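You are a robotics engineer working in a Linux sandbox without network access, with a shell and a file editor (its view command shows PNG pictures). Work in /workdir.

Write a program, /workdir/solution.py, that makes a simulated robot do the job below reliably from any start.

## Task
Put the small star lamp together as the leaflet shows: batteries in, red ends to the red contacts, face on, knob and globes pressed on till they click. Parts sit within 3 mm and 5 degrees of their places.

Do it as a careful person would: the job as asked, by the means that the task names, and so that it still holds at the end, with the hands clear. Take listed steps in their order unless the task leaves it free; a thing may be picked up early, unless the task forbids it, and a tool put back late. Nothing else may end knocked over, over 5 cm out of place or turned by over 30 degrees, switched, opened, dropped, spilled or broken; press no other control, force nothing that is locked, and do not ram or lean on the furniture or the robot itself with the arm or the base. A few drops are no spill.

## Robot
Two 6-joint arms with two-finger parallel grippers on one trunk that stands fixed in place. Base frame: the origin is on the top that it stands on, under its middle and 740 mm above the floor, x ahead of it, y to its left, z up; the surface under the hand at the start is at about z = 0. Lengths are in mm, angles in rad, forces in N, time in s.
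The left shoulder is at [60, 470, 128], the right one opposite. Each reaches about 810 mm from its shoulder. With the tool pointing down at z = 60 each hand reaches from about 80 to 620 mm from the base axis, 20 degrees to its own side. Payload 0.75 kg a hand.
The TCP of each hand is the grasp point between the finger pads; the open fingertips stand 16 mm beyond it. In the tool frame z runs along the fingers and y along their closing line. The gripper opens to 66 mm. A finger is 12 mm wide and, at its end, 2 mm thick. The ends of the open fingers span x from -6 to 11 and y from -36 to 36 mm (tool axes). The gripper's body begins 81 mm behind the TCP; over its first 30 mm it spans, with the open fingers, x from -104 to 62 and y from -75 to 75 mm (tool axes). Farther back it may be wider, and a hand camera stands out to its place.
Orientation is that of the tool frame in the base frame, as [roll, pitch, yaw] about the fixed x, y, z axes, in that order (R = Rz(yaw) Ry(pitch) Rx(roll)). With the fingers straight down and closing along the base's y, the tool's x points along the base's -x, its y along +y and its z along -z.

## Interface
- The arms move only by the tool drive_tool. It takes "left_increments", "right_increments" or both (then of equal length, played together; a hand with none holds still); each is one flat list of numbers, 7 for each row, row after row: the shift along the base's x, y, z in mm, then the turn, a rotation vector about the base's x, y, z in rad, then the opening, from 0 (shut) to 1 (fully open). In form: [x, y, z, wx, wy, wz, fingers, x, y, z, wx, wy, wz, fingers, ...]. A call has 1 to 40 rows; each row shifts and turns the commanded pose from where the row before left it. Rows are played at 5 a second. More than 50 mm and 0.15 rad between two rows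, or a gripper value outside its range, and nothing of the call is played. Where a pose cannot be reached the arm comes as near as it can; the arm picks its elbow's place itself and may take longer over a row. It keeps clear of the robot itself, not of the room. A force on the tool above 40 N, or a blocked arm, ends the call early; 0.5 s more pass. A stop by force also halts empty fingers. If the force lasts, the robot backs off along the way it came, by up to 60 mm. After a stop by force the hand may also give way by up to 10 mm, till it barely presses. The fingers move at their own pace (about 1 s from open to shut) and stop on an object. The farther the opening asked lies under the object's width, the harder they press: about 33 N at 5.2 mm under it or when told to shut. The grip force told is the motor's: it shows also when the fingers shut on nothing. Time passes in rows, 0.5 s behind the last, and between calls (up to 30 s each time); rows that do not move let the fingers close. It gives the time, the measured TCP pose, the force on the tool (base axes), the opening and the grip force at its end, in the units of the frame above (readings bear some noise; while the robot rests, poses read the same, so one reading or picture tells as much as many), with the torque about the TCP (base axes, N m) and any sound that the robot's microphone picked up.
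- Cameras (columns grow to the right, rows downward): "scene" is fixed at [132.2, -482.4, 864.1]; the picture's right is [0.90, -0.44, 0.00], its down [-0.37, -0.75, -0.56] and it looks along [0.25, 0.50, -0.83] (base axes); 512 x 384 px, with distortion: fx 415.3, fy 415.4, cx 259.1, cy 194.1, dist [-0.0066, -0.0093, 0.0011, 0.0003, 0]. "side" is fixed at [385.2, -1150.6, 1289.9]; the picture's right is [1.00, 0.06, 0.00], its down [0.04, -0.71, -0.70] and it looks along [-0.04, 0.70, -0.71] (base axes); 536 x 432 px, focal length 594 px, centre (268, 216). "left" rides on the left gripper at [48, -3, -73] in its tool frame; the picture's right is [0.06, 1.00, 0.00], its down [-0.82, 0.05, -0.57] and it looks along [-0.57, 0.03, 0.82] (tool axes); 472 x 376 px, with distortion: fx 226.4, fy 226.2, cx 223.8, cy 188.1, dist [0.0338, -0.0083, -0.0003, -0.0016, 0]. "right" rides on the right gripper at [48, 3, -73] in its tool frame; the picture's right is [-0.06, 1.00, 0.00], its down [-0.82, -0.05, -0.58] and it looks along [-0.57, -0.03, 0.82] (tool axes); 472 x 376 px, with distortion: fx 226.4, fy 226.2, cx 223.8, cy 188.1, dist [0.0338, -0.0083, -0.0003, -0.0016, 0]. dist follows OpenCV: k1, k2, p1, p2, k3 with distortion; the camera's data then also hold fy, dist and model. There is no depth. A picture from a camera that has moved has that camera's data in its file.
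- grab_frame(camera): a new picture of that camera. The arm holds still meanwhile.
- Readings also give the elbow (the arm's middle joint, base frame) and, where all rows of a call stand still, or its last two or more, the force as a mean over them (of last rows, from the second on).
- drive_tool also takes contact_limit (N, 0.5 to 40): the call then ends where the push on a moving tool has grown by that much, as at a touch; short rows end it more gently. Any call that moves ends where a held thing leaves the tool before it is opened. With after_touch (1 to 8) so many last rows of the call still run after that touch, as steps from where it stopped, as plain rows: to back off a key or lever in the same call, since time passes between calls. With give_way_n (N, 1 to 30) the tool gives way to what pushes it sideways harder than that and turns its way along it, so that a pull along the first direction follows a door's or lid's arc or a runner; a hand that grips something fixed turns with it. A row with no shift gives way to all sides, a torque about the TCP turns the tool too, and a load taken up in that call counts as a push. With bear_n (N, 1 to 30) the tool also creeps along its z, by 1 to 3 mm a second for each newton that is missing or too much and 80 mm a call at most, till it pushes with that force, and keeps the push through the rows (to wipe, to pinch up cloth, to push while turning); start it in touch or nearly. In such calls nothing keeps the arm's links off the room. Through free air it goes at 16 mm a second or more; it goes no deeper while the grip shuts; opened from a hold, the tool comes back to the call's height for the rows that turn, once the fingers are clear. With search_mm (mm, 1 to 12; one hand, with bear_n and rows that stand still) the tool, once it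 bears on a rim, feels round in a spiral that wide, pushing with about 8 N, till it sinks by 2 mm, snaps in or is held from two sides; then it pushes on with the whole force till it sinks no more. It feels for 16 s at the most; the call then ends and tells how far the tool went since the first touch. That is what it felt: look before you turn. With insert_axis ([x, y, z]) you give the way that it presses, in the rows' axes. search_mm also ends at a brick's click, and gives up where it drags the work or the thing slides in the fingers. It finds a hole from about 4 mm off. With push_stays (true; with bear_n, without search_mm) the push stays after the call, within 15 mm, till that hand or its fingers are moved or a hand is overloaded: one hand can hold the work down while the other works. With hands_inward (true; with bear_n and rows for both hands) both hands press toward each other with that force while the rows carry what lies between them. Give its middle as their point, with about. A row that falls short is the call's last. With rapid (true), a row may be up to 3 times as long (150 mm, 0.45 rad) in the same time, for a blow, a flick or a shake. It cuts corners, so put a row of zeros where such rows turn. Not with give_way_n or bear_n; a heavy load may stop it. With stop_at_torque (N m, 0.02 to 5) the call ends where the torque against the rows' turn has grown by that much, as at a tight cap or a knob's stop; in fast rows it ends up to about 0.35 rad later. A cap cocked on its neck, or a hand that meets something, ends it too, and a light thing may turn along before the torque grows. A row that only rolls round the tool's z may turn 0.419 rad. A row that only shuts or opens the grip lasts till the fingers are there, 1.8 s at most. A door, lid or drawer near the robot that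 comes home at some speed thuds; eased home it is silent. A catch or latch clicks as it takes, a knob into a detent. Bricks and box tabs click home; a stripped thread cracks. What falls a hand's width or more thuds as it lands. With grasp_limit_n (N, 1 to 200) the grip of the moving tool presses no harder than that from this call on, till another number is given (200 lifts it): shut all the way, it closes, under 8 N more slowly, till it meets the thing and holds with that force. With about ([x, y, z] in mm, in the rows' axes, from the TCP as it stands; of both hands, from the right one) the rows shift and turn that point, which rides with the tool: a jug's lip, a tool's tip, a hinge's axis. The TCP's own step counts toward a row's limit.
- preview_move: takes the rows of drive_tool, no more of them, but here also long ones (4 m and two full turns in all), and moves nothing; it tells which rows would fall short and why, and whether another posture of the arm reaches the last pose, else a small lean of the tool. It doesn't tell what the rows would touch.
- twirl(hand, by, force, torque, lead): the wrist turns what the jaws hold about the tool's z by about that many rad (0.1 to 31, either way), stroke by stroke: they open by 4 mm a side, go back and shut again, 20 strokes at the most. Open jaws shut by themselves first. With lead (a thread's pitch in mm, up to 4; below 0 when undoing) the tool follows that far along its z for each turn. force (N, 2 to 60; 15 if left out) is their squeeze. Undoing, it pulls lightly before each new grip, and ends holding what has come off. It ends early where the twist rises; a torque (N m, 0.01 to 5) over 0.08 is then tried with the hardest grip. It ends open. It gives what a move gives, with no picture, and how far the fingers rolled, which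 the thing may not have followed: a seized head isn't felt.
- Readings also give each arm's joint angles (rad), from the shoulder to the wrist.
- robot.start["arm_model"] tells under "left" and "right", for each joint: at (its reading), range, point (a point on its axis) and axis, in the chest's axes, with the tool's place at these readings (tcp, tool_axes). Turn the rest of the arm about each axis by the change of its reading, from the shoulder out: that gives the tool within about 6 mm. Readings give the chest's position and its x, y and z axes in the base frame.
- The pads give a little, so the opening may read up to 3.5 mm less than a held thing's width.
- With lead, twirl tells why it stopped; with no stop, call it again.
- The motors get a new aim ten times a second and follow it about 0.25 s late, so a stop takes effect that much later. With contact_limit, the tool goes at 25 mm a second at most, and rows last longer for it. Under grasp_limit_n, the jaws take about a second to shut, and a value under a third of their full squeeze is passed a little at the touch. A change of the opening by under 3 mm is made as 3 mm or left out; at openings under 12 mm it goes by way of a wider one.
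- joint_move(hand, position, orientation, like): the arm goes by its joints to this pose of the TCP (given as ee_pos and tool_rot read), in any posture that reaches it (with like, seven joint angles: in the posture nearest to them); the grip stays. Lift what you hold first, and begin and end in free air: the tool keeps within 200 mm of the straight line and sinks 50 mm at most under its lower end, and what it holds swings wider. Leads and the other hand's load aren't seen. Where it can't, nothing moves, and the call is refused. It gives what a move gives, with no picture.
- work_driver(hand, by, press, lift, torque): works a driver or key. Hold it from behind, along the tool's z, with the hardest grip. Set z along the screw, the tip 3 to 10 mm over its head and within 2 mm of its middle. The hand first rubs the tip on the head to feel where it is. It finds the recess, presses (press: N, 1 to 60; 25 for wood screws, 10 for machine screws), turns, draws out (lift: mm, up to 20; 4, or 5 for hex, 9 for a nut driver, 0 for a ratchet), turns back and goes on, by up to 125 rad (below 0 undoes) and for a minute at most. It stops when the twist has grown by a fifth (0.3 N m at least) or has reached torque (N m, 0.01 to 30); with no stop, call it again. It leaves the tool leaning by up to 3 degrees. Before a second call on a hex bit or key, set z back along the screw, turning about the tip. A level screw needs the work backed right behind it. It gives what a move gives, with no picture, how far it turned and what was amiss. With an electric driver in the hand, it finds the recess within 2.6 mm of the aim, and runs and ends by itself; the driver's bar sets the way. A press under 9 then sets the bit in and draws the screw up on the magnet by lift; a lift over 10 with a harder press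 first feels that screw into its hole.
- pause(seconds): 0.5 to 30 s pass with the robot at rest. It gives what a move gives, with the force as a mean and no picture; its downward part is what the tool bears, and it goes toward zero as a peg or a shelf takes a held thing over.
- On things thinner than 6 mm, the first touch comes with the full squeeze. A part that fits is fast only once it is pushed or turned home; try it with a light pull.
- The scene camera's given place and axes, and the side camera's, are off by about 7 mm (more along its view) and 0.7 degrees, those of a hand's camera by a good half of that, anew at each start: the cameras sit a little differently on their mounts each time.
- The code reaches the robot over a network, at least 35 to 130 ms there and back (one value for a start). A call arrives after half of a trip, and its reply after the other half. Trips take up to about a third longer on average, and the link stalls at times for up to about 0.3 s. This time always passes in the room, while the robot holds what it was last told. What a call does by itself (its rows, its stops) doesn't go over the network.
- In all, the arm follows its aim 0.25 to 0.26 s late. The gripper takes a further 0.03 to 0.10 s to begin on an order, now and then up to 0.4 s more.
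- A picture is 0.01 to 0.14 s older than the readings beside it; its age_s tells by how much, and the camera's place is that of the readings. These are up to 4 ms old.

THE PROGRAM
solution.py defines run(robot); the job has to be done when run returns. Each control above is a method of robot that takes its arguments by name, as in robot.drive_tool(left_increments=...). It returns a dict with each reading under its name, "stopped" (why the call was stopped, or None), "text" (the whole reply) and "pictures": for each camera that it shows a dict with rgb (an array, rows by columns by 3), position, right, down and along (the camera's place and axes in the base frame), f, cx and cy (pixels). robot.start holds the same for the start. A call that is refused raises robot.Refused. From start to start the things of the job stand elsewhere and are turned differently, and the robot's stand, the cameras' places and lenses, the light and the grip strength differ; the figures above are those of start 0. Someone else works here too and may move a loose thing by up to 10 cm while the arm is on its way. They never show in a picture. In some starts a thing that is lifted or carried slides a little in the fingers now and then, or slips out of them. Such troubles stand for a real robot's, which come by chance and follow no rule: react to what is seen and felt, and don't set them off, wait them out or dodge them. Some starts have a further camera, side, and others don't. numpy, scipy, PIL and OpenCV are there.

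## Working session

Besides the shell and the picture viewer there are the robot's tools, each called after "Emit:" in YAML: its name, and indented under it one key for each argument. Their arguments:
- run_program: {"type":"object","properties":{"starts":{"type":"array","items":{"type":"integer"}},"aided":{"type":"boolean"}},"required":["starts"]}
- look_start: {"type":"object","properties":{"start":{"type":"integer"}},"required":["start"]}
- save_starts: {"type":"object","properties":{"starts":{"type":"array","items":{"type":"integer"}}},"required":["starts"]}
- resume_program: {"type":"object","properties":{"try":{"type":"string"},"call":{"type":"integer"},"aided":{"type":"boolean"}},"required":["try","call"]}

Start 0 reads:
time_s: 0.0
left_ee_pos: [287.0, 18.4, 211.1]
left_tool_rot: [3.121, -0.011, 3.135]
left_force: [0.7, -0.2, -0.9]
left_moment: [-0.02, 0.02, -0.03]
left_gripper_width: 66.0
left_gripper_force: 0.1
left_joint angles: [1.105, 0.597, 0.0, 0.745, 0.002, 1.824, 1.098]
left_elbow: [158.0, 275.0, 343.2]
right_ee_pos: [294.1, -197.0, 282.5]
right_tool_rot: [-3.129, -0.014, -3.138]
right_force: [-0.6, 0.1, 0.6]
right_moment: [-0.02, 0.01, 0.01]
right_gripper_width: 66.0
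right_gripper_force: 0.1
right_joint angles: [0.86, 0.031, 0.0, 1.351, 0.002, 1.778, 0.857]
right_elbow: [105.2, -418.0, 425.9]
chest position: [-0.0, -0.1, 128.0]
chest axes: [[1.0, 0.0004, 0.0], [-0.0004, 1.0, 0.0], [0.0, 0.0, 1.0]]
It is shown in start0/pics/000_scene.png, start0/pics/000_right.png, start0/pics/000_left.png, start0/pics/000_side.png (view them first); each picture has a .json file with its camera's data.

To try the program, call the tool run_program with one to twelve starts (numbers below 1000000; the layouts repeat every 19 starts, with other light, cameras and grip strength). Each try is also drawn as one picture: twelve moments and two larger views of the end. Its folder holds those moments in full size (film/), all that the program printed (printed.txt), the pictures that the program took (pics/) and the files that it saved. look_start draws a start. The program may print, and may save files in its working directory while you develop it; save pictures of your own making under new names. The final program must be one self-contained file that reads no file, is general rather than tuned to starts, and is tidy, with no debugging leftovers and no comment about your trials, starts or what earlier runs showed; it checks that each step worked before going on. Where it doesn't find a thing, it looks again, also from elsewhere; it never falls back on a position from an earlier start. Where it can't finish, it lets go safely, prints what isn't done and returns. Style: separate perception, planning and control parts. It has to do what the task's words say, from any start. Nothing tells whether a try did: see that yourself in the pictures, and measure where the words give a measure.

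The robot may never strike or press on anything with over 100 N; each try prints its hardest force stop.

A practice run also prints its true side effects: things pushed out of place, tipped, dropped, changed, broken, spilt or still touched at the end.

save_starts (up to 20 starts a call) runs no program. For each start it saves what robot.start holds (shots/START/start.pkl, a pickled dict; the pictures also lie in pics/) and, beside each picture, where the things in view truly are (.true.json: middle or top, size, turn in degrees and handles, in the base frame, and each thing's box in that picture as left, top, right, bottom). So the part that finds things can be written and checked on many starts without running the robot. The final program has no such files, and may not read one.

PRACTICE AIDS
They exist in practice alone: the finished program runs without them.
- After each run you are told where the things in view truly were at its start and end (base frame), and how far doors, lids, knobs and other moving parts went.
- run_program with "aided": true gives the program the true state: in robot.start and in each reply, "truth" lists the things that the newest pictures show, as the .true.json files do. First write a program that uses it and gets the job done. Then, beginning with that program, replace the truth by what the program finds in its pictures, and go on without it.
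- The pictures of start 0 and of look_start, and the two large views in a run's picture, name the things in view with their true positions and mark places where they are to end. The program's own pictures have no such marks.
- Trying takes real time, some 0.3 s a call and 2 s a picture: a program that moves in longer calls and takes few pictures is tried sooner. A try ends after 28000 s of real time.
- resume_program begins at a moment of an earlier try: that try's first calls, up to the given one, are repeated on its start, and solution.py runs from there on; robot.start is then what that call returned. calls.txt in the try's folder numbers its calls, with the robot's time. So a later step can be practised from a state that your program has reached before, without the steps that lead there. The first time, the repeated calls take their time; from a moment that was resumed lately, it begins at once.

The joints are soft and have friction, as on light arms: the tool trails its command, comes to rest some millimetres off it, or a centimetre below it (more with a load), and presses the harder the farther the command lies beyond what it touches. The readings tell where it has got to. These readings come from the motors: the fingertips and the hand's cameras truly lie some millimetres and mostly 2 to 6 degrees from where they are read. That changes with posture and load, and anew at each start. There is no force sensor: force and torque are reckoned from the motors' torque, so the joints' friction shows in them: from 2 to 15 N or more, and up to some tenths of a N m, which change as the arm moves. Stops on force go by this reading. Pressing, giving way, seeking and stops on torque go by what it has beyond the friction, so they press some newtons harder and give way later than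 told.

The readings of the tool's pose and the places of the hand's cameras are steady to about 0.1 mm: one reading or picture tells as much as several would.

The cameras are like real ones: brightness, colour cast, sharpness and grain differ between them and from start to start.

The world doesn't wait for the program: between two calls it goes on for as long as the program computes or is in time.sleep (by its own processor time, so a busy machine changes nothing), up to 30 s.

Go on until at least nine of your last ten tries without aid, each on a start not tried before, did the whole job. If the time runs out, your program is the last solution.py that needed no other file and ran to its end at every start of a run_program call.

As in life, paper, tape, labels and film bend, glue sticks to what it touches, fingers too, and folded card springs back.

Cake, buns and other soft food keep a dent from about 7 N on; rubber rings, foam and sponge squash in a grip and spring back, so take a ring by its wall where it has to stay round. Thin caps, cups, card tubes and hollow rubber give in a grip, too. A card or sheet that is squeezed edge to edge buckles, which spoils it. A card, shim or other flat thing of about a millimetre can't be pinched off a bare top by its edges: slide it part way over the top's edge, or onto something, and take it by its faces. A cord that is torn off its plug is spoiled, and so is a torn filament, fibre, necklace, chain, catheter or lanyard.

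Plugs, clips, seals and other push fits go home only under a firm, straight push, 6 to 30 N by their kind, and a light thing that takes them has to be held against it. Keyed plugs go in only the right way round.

```bash
cd /workdir; ls -laR . | head -50; cat start0/pics/*.json
```

```text
.:
total 16
drwxr-xr-x  4 agent agent 4096 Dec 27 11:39 .
drwxr-xr-x 22 root  root  4096 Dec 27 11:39 ..
drwxr-xr-x  2 agent agent 4096 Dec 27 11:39 pics
drwxr-xr-x  3 agent agent 4096 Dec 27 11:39 start0

./pics:
total 8
drwxr-xr-x 2 agent agent 4096 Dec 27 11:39 .
drwxr-xr-x 4 agent agent 4096 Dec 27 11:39 ..

./start0:
total 12
drwxr-xr-x 3 agent agent 4096 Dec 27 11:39 .
drwxr-xr-x 4 agent agent 4096 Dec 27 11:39 ..
drwxr-xr-x 2 agent agent 4096 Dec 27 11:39 pics

./start0/pics:
total 1192
drwxr-xr-x 2 agent agent   4096 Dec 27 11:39 .
drwxr-xr-x 3 agent agent   4096 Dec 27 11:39 ..
-rw-r--r-- 1 agent agent    273 Jan  1  1970 000_left.json
-rw-r--r-- 1 agent agent 250977 Jan  1  1970 000_left.png
-rw-r--r-- 1 agent agent    278 Jan  1  1970 000_right.json
-rw-r--r-- 1 agent agent 256883 Jan  1  1970 000_right.png
-rw-r--r-- 1 agent agent    274 Jan  1  1970 000_scene.json
-rw-r--r-- 1 agent agent 324136 Jan  1  1970 000_scene.png
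-rw-r--r-- 1 agent agent    195 Jan  1  1970 000_side.json
-rw-r--r-- 1 agent agent 355319 Jan  1  1970 000_side.png
{"position": [240.2, 14.3, 283.7], "right": [-0.0533, 0.9984, 0.0182], "down": [0.8231, 0.0337, 0.5668], "along": [0.5653, 0.0452, -0.8237], "f": 226.4, "cx": 223.8, "cy": 188.1, "fy": 226.2, "dist": [0.0338, -0.0083, -0.0003, -0.0016, 0], "model": "radial", "age_s": 0.04}{"position": [246.8, -193.5, 355.7], "right": [0.0549, 0.9984, -0.0163], "down": [0.8245, -0.0361, 0.5647], "along": [0.5631, -0.0445, -0.8252], "f": 226.4, "cx": 223.8, "cy": 188.1, "fy": 226.2, "dist": [0.0338, -0.0083, -0.0003, -0.0016, 0], "model": "radial", "age_s": 0.037}{"position": [132.2, -482.4, 864.1], "right": [0.897, -0.4421, 0.0], "down": [-0.3677, -0.7459, -0.5554], "along": [0.2455, 0.4981, -0.8316], "f": 415.3, "cx": 259.1, "cy": 194.1, "fy": 415.4, "dist": [-0.0066, -0.0093, 0.0011, 0.0003, 0], "model": "radial", "age_s": 0.097}{"position": [385.2, -1150.6, 1289.9], "right": [0.9983, 0.0581, 0.0], "down": [0.0416, -0.7137, -0.6992], "along": [-0.0406, 0.698, -0.715], "f": 593.5, "cx": 268.0, "cy": 216.0, "age_s": 0.047}
```

View /workdir/start0/pics/000_scene.png

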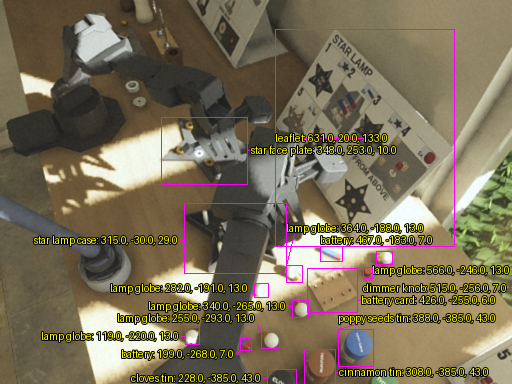

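View /workdir/start0/pics/000_right.png

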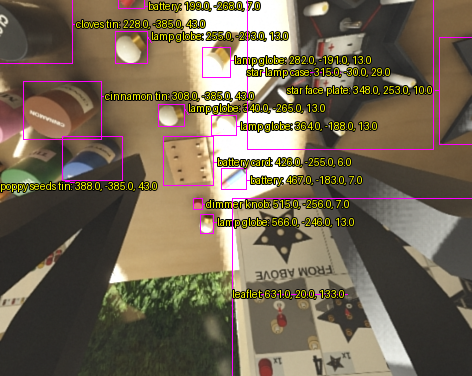

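View /workdir/start0/pics/000_left.png

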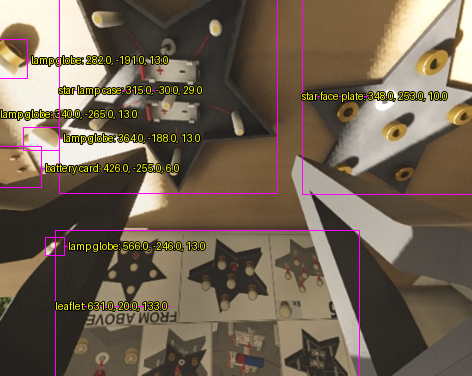

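View /workdir/start0/pics/000_side.png

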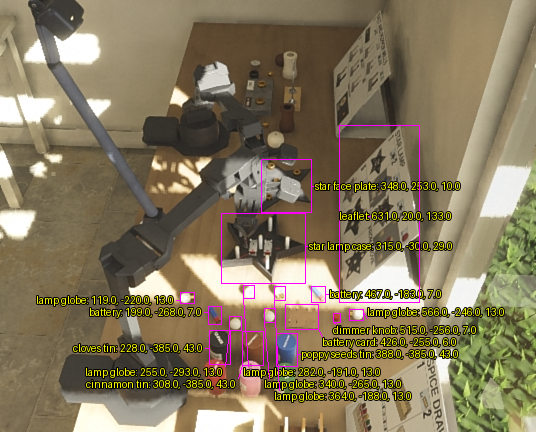

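Emit:
save_starts:
  starts: [0,1,2,3,4,5,6,7,8,9,10,11,12,13,14,15,16,17,18]

```text
shots/0: start.pkl, pics/000_scene.true.json, pics/000_right.true.json, pics/000_left.true.json, pics/000_side.true.json
shots/1: start.pkl, pics/000_scene.true.json, pics/000_right.true.json, pics/000_left.true.json, pics/000_side.true.json
shots/2: start.pkl, pics/000_scene.true.json, pics/000_right.true.json, pics/000_left.true.json, pics/000_side.true.json
shots/3: start.pkl, pics/000_scene.true.json, pics/000_right.true.json, pics/000_left.true.json, pics/000_side.true.json
shots/4: start.pkl, pics/000_scene.true.json, pics/000_right.true.json, pics/000_left.true.json, pics/000_side.true.json
shots/5: start.pkl, pics/000_scene.true.json, pics/000_right.true.json, pics/000_left.true.json, pics/000_side.true.json
shots/6: start.pkl, pics/000_scene.true.json, pics/000_right.true.json, pics/000_left.true.json, pics/000_side.true.json
shots/7: start.pkl, pics/000_scene.true.json, pics/000_right.true.json, pics/000_left.true.json, pics/000_side.true.json
shots/8: start.pkl, pics/000_scene.true.json, pics/000_right.true.json, pics/000_left.true.json, pics/000_side.true.json
shots/9: start.pkl, pics/000_scene.true.json, pics/000_right.true.json, pics/000_left.true.json, pics/000_side.true.json
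shots/10: start.pkl, pics/000_scene.true.json, pics/000_right.true.json, pics/000_left.true.json, pics/000_side.true.json
shots/11: start.pkl, pics/000_scene.true.json, pics/000_right.true.json, pics/000_left.true.json, pics/000_side.true.json
shots/12: start.pkl, pics/000_scene.true.json, pics/000_right.true.json, pics/000_left.true.json, pics/000_side.true.json
shots/13: start.pkl, pics/000_scene.true.json, pics/000_right.true.json, pics/000_left.true.json, pics/000_side.true.json
shots/14: start.pkl, pics/000_scene.true.json, pics/000_right.true.json, pics/000_left.true.json, pics/000_side.true.json
shots/15: start.pkl, pics/000_scene.true.json, pics/000_right.true.json, pics/000_left.true.json, pics/000_side.true.json
shots/16: start.pkl, pics/000_scene.true.json, pics/000_right.true.json, pics/000_left.true.json, pics/000_side.true.json
shots/17: start.pkl, pics/000_scene.true.json, pics/000_right.true.json, pics/000_left.true.json, pics/000_side.true.json
shots/18: start.pkl, pics/000_scene.true.json, pics/000_right.true.json, pics/000_left.true.json, pics/000_side.true.json
```

```bash
cd /workdir; nproc; free -g; python3 -c "import numpy, scipy, cv2, PIL, sys; print(sys.version, numpy.__version__, scipy.__version__, cv2.__version__, PIL.__version__)"; pip list 2>/dev/null | head -60; which gcc g++ cc
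```

```text
2
               total        used        free      shared  buff/cache   available
Mem:               3           0           3           0           0           3
Swap:              0           0           0
3.13.15 (main, Aug  5 2026, 12:25:43) [GCC 15.3.0] 2.3.5 1.16.1 4.12.0 12.3.0which: no gcc in (/usr/local/sbin:/usr/local/bin:/usr/sbin:/usr/bin:/sbin:/bin)
which: no g++ in (/usr/local/sbin:/usr/local/bin:/usr/sbin:/usr/bin:/sbin:/bin)
which: no cc in (/usr/local/sbin:/usr/local/bin:/usr/sbin:/usr/bin:/sbin:/bin)
```

```bash
cd /workdir; ls -R shots/0; cat shots/0/pics/000_scene.true.json; echo; python3 -c "
import pickle
d=pickle.load(open('shots/0/start.pkl','rb'))
for k,v in d.items():
    if k=='pictures':
        for c,p in v.items():
            print(c,{kk:(vv if kk!='rgb' else vv.shape) for kk,vv in p.items()})
    else: print(k,repr(v))
"
```

```text
shots/0:
pics
start.pkl

shots/0/pics:
000_left.json
000_left.png
000_left.true.json
000_right.json
000_right.png
000_right.true.json
000_scene.json
000_scene.png
000_scene.true.json
000_side.json
000_side.png
000_side.true.json
{"time_s": 0.0, "things": [{"name": "star face plate", "centre": [348.0, 253.0, 10.0], "size": [251.0, 239.0, 20.0], "yaw": -54.0, "tilt": 0, "foot_top_z": [0.0, 20.0], "box": [161, 117, 247, 184]}, {"name": "battery", "centre": [199.0, -268.0, 7.0], "size": [50.0, 14.0, 14.0], "yaw": -57.0, "tilt": 0, "foot_top_z": [0.0, 14.0], "box": [240, 338, 251, 350]}, {"name": "battery", "centre": [467.0, -183.0, 7.0], "size": [50.0, 14.0, 14.0], "yaw": -55.0, "tilt": 0, "foot_top_z": [0.0, 14.0], "box": [320, 246, 342, 261]}, {"name": "lamp globe", "centre": [282.0, -191.0, 13.0], "size": [28.0, 27.0, 34.0], "yaw": 32.0, "tilt": 77, "foot_top_z": [-4.0, 30.0], "box": [254, 283, 268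, 297]}, {"name": "lamp globe", "centre": [340.0, -265.0, 13.0], "size": [28.0, 27.0, 34.0], "yaw": 9.0, "tilt": 77, "foot_top_z": [-4.0, 30.0], "box": [292, 300, 308, 317]}, {"name": "lamp globe", "centre": [119.0, -220.0, 13.0], "size": [28.0, 27.0, 34.0], "yaw": -68.0, "tilt": 77, "foot_top_z": [-4.0, 30.0], "box": [185, 327, 199, 344]}, {"name": "lamp globe", "centre": [566.0, -246.0, 13.0], "size": [28.0, 27.0, 34.0], "yaw": 72.0, "tilt": 77, "foot_top_z": [-4.0, 30.0], "box": [376, 251, 392, 264]}, {"name": "lamp globe", "centre": [255.0, -293.0, 13.0], "size": [28.0, 27.0, 34.0], "yaw": 26.0, "tilt": 77, "foot_top_z": [-4.0, 30.0], "box": [261, 331, 279, 348]}, {"name": "lamp globe", "centre": [364.0, -188.0, 13.0], "size": [28.0, 27.0, 34.0], "yaw": -162.0, "tilt": 77, "foot_top_z": [-4.0, 30.0], "box": [286, 265, 302, 282]}, {"name": "dimmer knob", "centre": [515.0, -256.0, 7.0], "size": [18.0, 18.0, 14.0], "yaw": -99.0, "tilt": 0, "foot_top_z": [0.0, 14.0], "box": [363, 267, 372, 278]}, {"name": "star lamp case", "centre": [315.0, -30.0, 29.0], "size": [243.0, 232.0, 58.0], "yaw": -90.0, "tilt": 0, "foot_top_z": [0.0, 58.0], "box": [184, 203, 286, 273]}, {"name": "cinnamon tin", "centre": [308.0, -385.0, 43.0], "size": [48.0, 48.0, 85.0], "yaw": -124.0, "tilt": 0, "foot_top_z": [0.0, 85.0], "box": [304, 349, 335, 385]}, {"name": "cloves tin", "centre": [228.0, -385.0, 43.0], "size": [48.0, 48.0, 85.0], "yaw": -56.0, "tilt": 0, "foot_top_z": [0.0, 85.0], "box": [267, 369, 296, 390]}, {"name": "battery card", "centre": [426.0, -255.0, 6.0], "size": [70.0, 84.0, 12.0], "yaw": -90.0, "tilt": 0, "foot_top_z": [0.0, 12.0], "box": [307, 268, 357, 312]}, {"name": "poppy seeds tin", "centre": [388.0, -385.0, 43.0], "size": [48.0, 48.0, 85.0], "yaw": -107.0, "tilt": 0, "foot_top_z":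 [0.0, 85.0], "box": [338, 329, 373, 366]}, {"name": "leaflet", "centre": [631.0, 20.0, 133.0], "size": [420.0, 193.0, 265.0], "yaw": -90.0, "tilt": 0, "foot_top_z": [0.0, 265.0], "box": [275, 29, 454, 246]}]}
stopped None
text 'time_s: 0.0\nleft_ee_pos: [287.0, 18.4, 211.1]\nleft_tool_rot: [3.121, -0.011, 3.135]\nleft_force: [0.7, -0.2, -0.9]\nleft_moment: [-0.02, 0.02, -0.03]\nleft_gripper_width: 66.0\nleft_gripper_force: 0.1\nleft_joint angles: [1.105, 0.597, 0.0, 0.745, 0.002, 1.824, 1.098]\nleft_elbow: [158.0, 275.0, 343.2]\nright_ee_pos: [294.1, -197.0, 282.5]\nright_tool_rot: [-3.129, -0.014, -3.138]\nright_force: [-0.6, 0.1, 0.6]\nright_moment: [-0.02, 0.01, 0.01]\nright_gripper_width: 66.0\nright_gripper_force: 0.1\nright_joint angles: [0.86, 0.031, 0.0, 1.351, 0.002, 1.778, 0.857]\nright_elbow: [105.2, -418.0, 425.9]\nchest position: [-0.0, -0.1, 128.0]\nchest axes: [[1.0, 0.0004, 0.0], [-0.0004, 1.0, 0.0], [0.0, 0.0, 1.0]]'
time_s 0.0
left_ee_pos [287.0, 18.4, 211.1]
left_tool_rot [3.121, -0.011, 3.135]
left_force [0.7, -0.2, -0.9]
left_moment [-0.02, 0.02, -0.03]
left_gripper_width 66.0
left_gripper_force 0.1
left_joint angles [1.105, 0.597, 0.0, 0.745, 0.002, 1.824, 1.098]
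left_elbow [158.0, 275.0, 343.2]
right_ee_pos [294.1, -197.0, 282.5]
right_tool_rot [-3.129, -0.014, -3.138]
right_force [-0.6, 0.1, 0.6]
right_moment [-0.02, 0.01, 0.01]
right_gripper_width 66.0
right_gripper_force 0.1
right_joint angles [0.86, 0.031, 0.0, 1.351, 0.002, 1.778, 0.857]
right_elbow [105.2, -418.0, 425.9]
chest position [-0.0, -0.1, 128.0]
chest axes [[1.0, 0.0004, 0.0], [-0.0004, 1.0, 0.0], [0.0, 0.0, 1.0]]
scene {'position': array([ 132.2, -482.4,  864.1]), 'right': array([ 0.897 , -0.4421,  0.    ]), 'down': array([-0.3677, -0.7459, -0.5554]), 'along': array([ 0.2455,  0.4981, -0.8316]), 'f': 415.3, 'cx': 259.1, 'cy': 194.1, 'fy': 415.4, 'dist': array([-0.0066, -0.0093,  0.0011,  0.0003,  0.    ]), 'model': 'radial', 'age_s': 0.097, 'rgb': (384, 512, 3)}
right {'position': array([ 246.8, -193.5,  355.7]), 'right': array([ 0.0549,  0.9984, -0.0163]), 'down': array([ 0.8245, -0.0361,  0.5647]), 'along': array([ 0.5631, -0.0445, -0.8252]), 'f': 226.4, 'cx': 223.8, 'cy': 188.1, 'fy': 226.2, 'dist': array([ 0.0338, -0.0083, -0.0003, -0.0016,  0.    ]), 'model': 'radial', 'age_s': 0.037, 'rgb': (376, 472, 3)}
left {'position': array([240.2,  14.3, 283.7]), 'right': array([-0.0533,  0.9984,  0.0182]), 'down': array([0.8231, 0.0337, 0.5668]), 'along': array([ 0.5653,  0.0452, -0.8237]), 'f': 226.4, 'cx': 223.8, 'cy': 188.1, 'fy': 226.2, 'dist': array([ 0.0338, -0.0083, -0.0003, -0.0016,  0.    ]), 'model': 'radial', 'age_s': 0.04, 'rgb': (376, 472, 3)}
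side {'position': array([  385.2, -1150.6,  1289.9]), 'right': array([0.9983, 0.0581, 0.    ]), 'down': array([ 0.0416, -0.7137, -0.6992]), 'along': array([-0.0406,  0.698 , -0.715 ]), 'f': 593.5, 'cx': 268.0, 'cy': 216.0, 'age_s': 0.047, 'rgb': (432, 536, 3)}
arm_model {'left': {'at': [1.10462, 0.5969, 0.0, 0.74473, 0.00157, 1.82335, 1.09711], 'range': [[-3.05433, 3.05433], [-1.81514, 1.22173], [0.0, 0.0], [0.03491, 3.10669], [-3.05433, 3.05433], [-1.8326, 2.19911], [-3.05433, 3.05433]], 'point': [[60.0, 470.0, -48.0], [60.0, 470.0, 0.0], [60.0, 470.0, 0.0], [157.9, 275.4, 214.7], [245.5, 101.4, 260.1], [289.3, 14.4, 282.8], [288.0, 16.5, 178.1]], 'axis': [[0.0, 0.0, -1.0], [0.8933, 0.4495, 0.0], [0.0, 0.0, 0.0], [0.8933, 0.4495, 0.0], [-0.4377, 0.87, -0.2271], [0.8934, 0.4492, -0.0015], [0.0118, -0.0203, 0.9997]], 'slides': [False, False, False, False, False, False, False], 'tcp': [287.0, 18.4, 83.1], 'tool_axes': [[-0.9999, 0.0069, 0.0112], [0.0072, 0.9998, 0.0202], [-0.011, 0.0203, -0.9997]]}, 'right': {'at': [0.86115, 0.03054, 0.0, 1.35158, 0.00227, 1.77849, 0.85678], 'range': [[-3.05433, 3.05433], [-1.81514, 1.22173], [0.0, 0.0], [0.03491, 3.10669], [-3.05433, 3.05433], [-1.8326, 2.19911], [-3.05433, 3.05433]], 'point': [[60.0, -470.0, -48.0], [60.0, -470.0, 0.0], [60.0, -470.0, 0.0], [104.8, -417.9, 298.1], [232.8, -268.9, 335.6], [296.8, -194.3, 354.3], [295.3, -195.7, 249.6]], 'axis': [[0.0, 0.0, 1.0], [-0.7586, 0.6516, 0.0], [0.0, 0.0, 0.0], [-0.7586, 0.6516, 0.0], [0.64, 0.7452, 0.1874], [-0.7589, 0.6512, 0.0023], [-0.0142, -0.0131, -0.9998]], 'slides': [False, False, False, False, False, False, False], 'tcp': [294.0, -196.9, 154.6], 'tool_axes': [[-0.9999, -0.004, 0.0134], [-0.0041, 0.9999, -0.013], [-0.0134, -0.013, -0.9998]]}}
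```

```bash
cd /workdir; mkdir -p v; cat > tools.py <<'EOF'
import pickle, json, glob, numpy as np, cv2
from PIL import Image
def load(s): return pickle.load(open(f'shots/{s}/start.pkl','rb'))
def truth(s):
    out={}
    for f in glob.glob(f'shots/{s}/pics/*.true.json'):
        for t in json.load(open(f))['things']:
            out[(t['name'],tuple(t['centre']))]=t
    return list(out.values())
def grid(ims,cols,scale=1):
    h=max(i.shape[0] for i in ims); w=max(i.shape[1] for i in ims)
    rows=(len(ims)+cols-1)//cols
    G=np.zeros((rows*h,cols*w,3),np.uint8)
    for k,i in enumerate(ims):
        r,c=divmod(k,cols); G[r*h:r*h+i.shape[0],c*w:c*w+i.shape[1]]=i
    if scale!=1: G=cv2.resize(G,None,fx=scale,fy=scale,interpolation=cv2.INTER_CUBIC if scale>1 else cv2.INTER_AREA)
    return G
def save(n,im): Image.fromarray(im).save(n)
EOF
python3 -c "
from tools import *
for s in range(19):
    d=load(s); print(s,list(d['pictures']),d['left_ee_pos'],d['right_ee_pos'],d['chest position'],d['pictures']['scene']['position'],d['pictures']['scene']['rgb'].shape,d['pictures']['left']['rgb'].shape,d['pictures']['left']['f'])
    for t in sorted(truth(s),key=lambda t:t['name']): print('    ',t['name'],t['centre'],t['size'],t['yaw'],t['tilt'])
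" > layouts.txt; head -120 layouts.txt
python3 -c "
from tools import *
save('v/a.png',grid([load(s)['pictures']['scene']['rgb'] for s in range(0,9)],3))
save('v/b.png',grid([load(s)['pictures']['scene']['rgb'] for s in range(9,19)],3))
"
```

```text
0 ['scene', 'right', 'left', 'side'] [287.0, 18.4, 211.1] [294.1, -197.0, 282.5] [-0.0, -0.1, 128.0] [ 132.2 -482.4  864.1] (384, 512, 3) (376, 472, 3) 226.4
     battery [199.0, -268.0, 7.0] [50.0, 14.0, 14.0] -57.0 0
     battery [467.0, -183.0, 7.0] [50.0, 14.0, 14.0] -55.0 0
     battery card [426.0, -255.0, 6.0] [70.0, 84.0, 12.0] -90.0 0
     cinnamon tin [308.0, -385.0, 43.0] [48.0, 48.0, 85.0] -124.0 0
     cloves tin [228.0, -385.0, 43.0] [48.0, 48.0, 85.0] -56.0 0
     dimmer knob [515.0, -256.0, 7.0] [18.0, 18.0, 14.0] -99.0 0
     lamp globe [282.0, -191.0, 13.0] [28.0, 27.0, 34.0] 32.0 77
     lamp globe [340.0, -265.0, 13.0] [28.0, 27.0, 34.0] 9.0 77
     lamp globe [119.0, -220.0, 13.0] [28.0, 27.0, 34.0] -68.0 77
     lamp globe [566.0, -246.0, 13.0] [28.0, 27.0, 34.0] 72.0 77
     lamp globe [255.0, -293.0, 13.0] [28.0, 27.0, 34.0] 26.0 77
     lamp globe [364.0, -188.0, 13.0] [28.0, 27.0, 34.0] -162.0 77
     leaflet [631.0, 20.0, 133.0] [420.0, 193.0, 265.0] -90.0 0
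     poppy seeds tin [388.0, -385.0, 43.0] [48.0, 48.0, 85.0] -107.0 0
     star face plate [348.0, 253.0, 10.0] [251.0, 239.0, 20.0] -54.0 0
     star lamp case [315.0, -30.0, 29.0] [243.0, 232.0, 58.0] -90.0 0
1 ['scene', 'right', 'left', 'side'] [339.2, 94.8, 211.8] [295.0, -195.3, 297.5] [-0.0, 0.2, 128.0] [  7.4 740.  884.6] (384, 512, 3) (376, 472, 3) 226.4
     battery [576.0, -203.0, 7.0] [50.0, 14.0, 14.0] -178.0 0
     battery [359.0, -174.0, 7.0] [50.0, 14.0, 14.0] -121.0 0
     cinnamon tin [308.0, -285.0, 43.0] [48.0, 48.0, 85.0] -124.0 0
     cloves tin [228.0, -285.0, 43.0] [48.0, 48.0, 85.0] -56.0 0
     dimmer knob [326.0, -97.0, 7.0] [18.0, 18.0, 14.0] 127.0 0
     lamp globe [202.0, -109.0, 13.0] [28.0, 27.0, 34.0] 17.0 77
     lamp globe [301.0, -175.0, 13.0] [28.0, 27.0, 34.0] -85.0 77
     lamp globe [142.0, -120.0, 13.0] [28.0, 27.0, 34.0] -149.0 77
     lamp globe [132.0, -274.0, 13.0] [28.0, 27.0, 34.0] -8.0 77
     lamp globe [104.0, -216.0, 13.0] [28.0, 27.0, 34.0] 167.0 77
     lamp globe [566.0, -152.0, 13.0] [28.0, 27.0, 34.0] -173.0 77
     leaflet [628.0, 129.0, 133.0] [420.0, 193.0, 265.0] -90.0 0
     mace tin [308.0, -365.0, 43.0] [48.0, 48.0, 85.0] -90.0 0
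     poppy seeds tin [388.0, -285.0, 43.0] [48.0, 48.0, 85.0] -107.0 0
     star face plate [318.0, 358.0, 10.0] [251.0, 239.0, 20.0] 164.0 0
     star lamp case [315.0, 70.0, 29.0] [243.0, 232.0, 58.0] -90.0 0
2 ['scene', 'right', 'left', 'side'] [396.1, 468.7, 293.5] [348.0, -353.7, 300.4] [0.1, -0.0, 127.9] [ 68.9 591.3 997.4] (384, 512, 3) (376, 472, 3) 226.4
     battery [555.0, -253.0, 7.0] [50.0, 14.0, 14.0] -38.0 0
     battery [306.0, -208.0, 7.0] [50.0, 14.0, 14.0] -144.0 0
     cinnamon tin [308.0, -385.0, 43.0] [48.0, 48.0, 85.0] -124.0 0
     dimmer knob [491.0, -188.0, 7.0] [18.0, 18.0, 14.0] -62.0 0
     lamp globe [272.0, -309.0, 13.0] [28.0, 27.0, 34.0] -47.0 77
     lamp globe [148.0, -227.0, 13.0] [28.0, 27.0, 34.0] -96.0 77
     lamp globe [89.0, -174.0, 13.0] [28.0, 27.0, 34.0] -97.0 77
     lamp globe [202.0, -277.0, 13.0] [28.0, 27.0, 34.0] -101.0 77
     lamp globe [528.0, -363.0, 13.0] [28.0, 27.0, 34.0] 135.0 77
     lamp globe [326.0, -279.0, 17.0] [28.0, 27.0, 34.0] 116.0 0
     mace tin [308.0, -465.0, 43.0] [48.0, 48.0, 85.0] -90.0 0
     pepper mill barrel [358.0, 540.0, 46.0] [56.0, 56.0, 91.0] 90.0 0
     poppy seeds tin [388.0, -385.0, 43.0] [48.0, 48.0, 85.0] -107.0 0
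     salt mill head [323.0, 455.0, 20.0] [56.0, 56.0, 39.0] 90.0 0
     star face plate [348.0, 253.0, 10.0] [251.0, 239.0, 20.0] -54.0 0
     thyme tin [388.0, -465.0, 43.0] [48.0, 48.0, 85.0] -73.0 0
3 ['scene', 'right', 'left', 'side'] [283.6, 53.9, 266.8] [281.9, -213.7, 306.7] [0.1, -0.2, 127.7] [-291.9 -537.8  636.2] (384, 512, 3) (376, 472, 3) 226.4
     battery [521.0, -112.0, 7.0] [50.0, 14.0, 14.0] -48.0 0
     battery [241.0, -149.0, 7.0] [50.0, 14.0, 14.0] -33.0 0
     cinnamon tin [308.0, -285.0, 43.0] [48.0, 48.0, 85.0] -124.0 0
     cloves tin [228.0, -285.0, 43.0] [48.0, 48.0, 85.0] -56.0 0
     dimmer knob [335.0, -152.0, 7.0] [18.0, 18.0, 14.0] -5.0 0
     lamp globe [95.0, -84.0, 13.0] [28.0, 27.0, 34.0] 153.0 77
     lamp globe [116.0, -155.0, 13.0] [28.0, 27.0, 34.0] -123.0 77
     lamp globe [315.0, -105.0, 13.0] [28.0, 27.0, 34.0] 74.0 77
     lamp globe [116.0, -241.0, 13.0] [28.0, 27.0, 34.0] 162.0 77
     lamp globe [312.0, -217.0, 13.0] [28.0, 27.0, 34.0] 134.0 77
     lamp globe [519.0, -186.0, 13.0] [28.0, 27.0, 34.0] 24.0 77
     mace tin [308.0, -365.0, 43.0] [48.0, 48.0, 85.0] -90.0 0
     paprika tin [228.0, -365.0, 43.0] [48.0, 48.0, 85.0] -107.0 0
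     poppy seeds tin [388.0, -285.0, 43.0] [48.0, 48.0, 85.0] -107.0 0
     star face plate [377.0, 347.0, 10.0] [251.0, 239.0, 20.0] 92.0 0
     star lamp case [315.0, 70.0, 29.0] [243.0, 232.0, 58.0] -90.0 0
4 ['scene', 'right', 'left', 'side'] [349.9, 36.9, 210.3] [330.5, -337.9, 242.8] [0.0, 0.0, 128.0] [ 690.8 -585.4  667. ] (384, 512, 3) (376, 472, 3) 226.4
     battery [254.0, -263.0, 7.0] [50.0, 14.0, 14.0] 175.0 0
     battery [274.0, -213.0, 7.0] [50.0, 14.0, 14.0] 8.0 0
     cinnamon tin [308.0, -385.0, 43.0] [48.0, 48.0, 85.0] -124.0 0
     cloves tin [228.0, -385.0, 43.0] [48.0, 48.0, 85.0] -56.0 0
     dimmer knob [548.0, -249.0, 7.0] [18.0, 18.0, 14.0] -72.0 0
     lamp globe [130.0, -188.0, 13.0] [28.0, 27.0, 34.0] -94.0 77
     lamp globe [196.0, -259.0, 13.0] [28.0, 27.0, 34.0] 175.0 77
     lamp globe [319.0, -311.0, 13.0] [28.0, 27.0, 34.0] -67.0 77
     lamp globe [469.0, -185.0, 13.0] [28.0, 27.0, 34.0] -20.0 77
     lamp globe [100.0, -263.0, 13.0] [28.0, 27.0, 34.0] -134.0 77
     lamp globe [344.0, -227.0, 13.0] [28.0, 27.0, 34.0] -180.0 77
     mace tin [308.0, -465.0, 43.0] [48.0, 48.0, 85.0] -90.0 0
     poppy seeds tin [388.0, -385.0, 43.0] [48.0, 48.0, 85.0] -107.0 0
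     star face plate [303.0, 268.0, 10.0] [251.0, 239.0, 20.0] -177.0 0
     star lamp case [315.0, -30.0, 29.0] [243.0, 232.0, 58.0] -90.0 0
     thyme tin [388.0, -465.0, 43.0] [48.0, 48.0, 85.0] -73.0 0
5 ['scene', 'right', 'left', 'side'] [347.5, 61.0, 211.3] [371.5, -189.6, 212.7] [-0.1, 0.1, 128.0] [ 660.5 -553.   715.5] (384, 512, 3) (376, 472, 3) 226.4
     battery [109.0, -89.0, 7.0] [50.0, 14.0, 14.0] -57.0 0
     battery [503.0, -143.0, 7.0] [50.0, 14.0, 14.0] 82.0 0
     battery card [426.0, -155.0, 6.0] [70.0, 84.0, 12.0] -90.0 0
     cinnamon tin [308.0, -285.0, 43.0] [48.0, 48.0, 85.0] -124.0 0
     cloves tin [228.0, -285.0, 43.0] [48.0, 48.0, 85.0] -56.0 0
     dimmer knob [476.0, -265.0, 7.0] [18.0, 18.0, 14.0] -167.0 0
     lamp globe [221.0, -147.0, 13.0] [28.0, 27.0, 34.0] -168.0 77
     lamp globe [141.0, -146.0, 13.0] [28.0, 27.0, 34.0] 84.0 77
     lamp globe [5.0, -108.0, 13.0] [28.0, 27.0, 34.0] -58.0 77
     lamp globe [278.0, -195.0, 13.0] [28.0, 27.0, 34.0] 84.0 77
     lamp globe [332.0, -96.0, 13.0] [28.0, 27.0, 34.0] 42.0 77
     lamp globe [538.0, -224.0, 13.0] [28.0, 27.0, 34.0] -28.0 77
     poppy seeds tin [388.0, -285.0, 43.0] [48.0, 48.0, 85.0] -107.0 0
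     star face plate [287.0, 348.0, 10.0] [251.0, 239.0, 20.0] -94.0 0
     star lamp case [315.0, 70.0, 29.0] [243.0, 232.0, 58.0] -90.0 0
     thyme tin [388.0, -365.0, 43.0] [48.0, 48.0, 85.0] -73.0 0
6 ['scene', 'right', 'left', 'side'] [396.6, 469.8, 291.2] [384.8, -442.1, 297.7] [-0.2, -0.1, 128.0] [ -24.1 -489.3  965.6] (384, 512, 3) (376, 472, 3) 226.4
     battery [455.0, -279.0, 7.0] [50.0, 14.0, 14.0] 175.0 102
     battery [517.0, -336.0, 7.0] [50.0, 14.0, 14.0] 97.0 0
     cinnamon tin [308.0, -385.0, 43.0] [48.0, 48.0, 85.0] -124.0 0
     dimmer knob [195.0, -179.0, 7.0] [18.0, 18.0, 14.0] 62.0 0
     lamp globe [140.0, -185.0, 13.0] [28.0, 27.0, 34.0] 147.0 77
     lamp globe [262.0, -294.0, 13.0] [28.0, 27.0, 34.0] 112.0 77
     lamp globe [256.0, -199.0, 13.0] [28.0, 27.0, 34.0] 95.0 77
     lamp globe [111.0, -252.0, 13.0] [28.0, 27.0, 34.0] 32.0 77
     lamp globe [341.0, -242.0, 13.0] [28.0, 27.0, 34.0] -138.0 77
     lamp globe [541.0, -273.0, 13.0] [28.0, 27.0, 34.0] -151.0 77
     mace tin [308.0, -465.0, 43.0] [48.0, 48.0, 85.0] -90.0 0
     pepper mill barrel [358.0, 540.0, 46.0] [56.0, 56.0, 91.0] 90.0 0
     poppy seeds tin [388.0, -385.0, 43.0] [48.0, 48.0, 85.0] -107.0 0
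     salt mill head [323.0, 455.0, 20.0] [56.0, 56.0, 39.0] 90.0 0
     star face plate [314.0, 252.0, 10.0] [251.0, 239.0, 20.0] 2.0 0
     thyme tin [388.0, -465.0, 43.0] [48.0, 48.0, 85.0] -73.0 0
7 ['scene', 'right', 'left', 'side'] [287.3, -9.0, 211.1] [354.9, -332.0, 283.8] [0.0, -0.1, 127.9] [  4.3 644.7 952.1] (384, 512, 3) (376, 472, 3) 226.4
```

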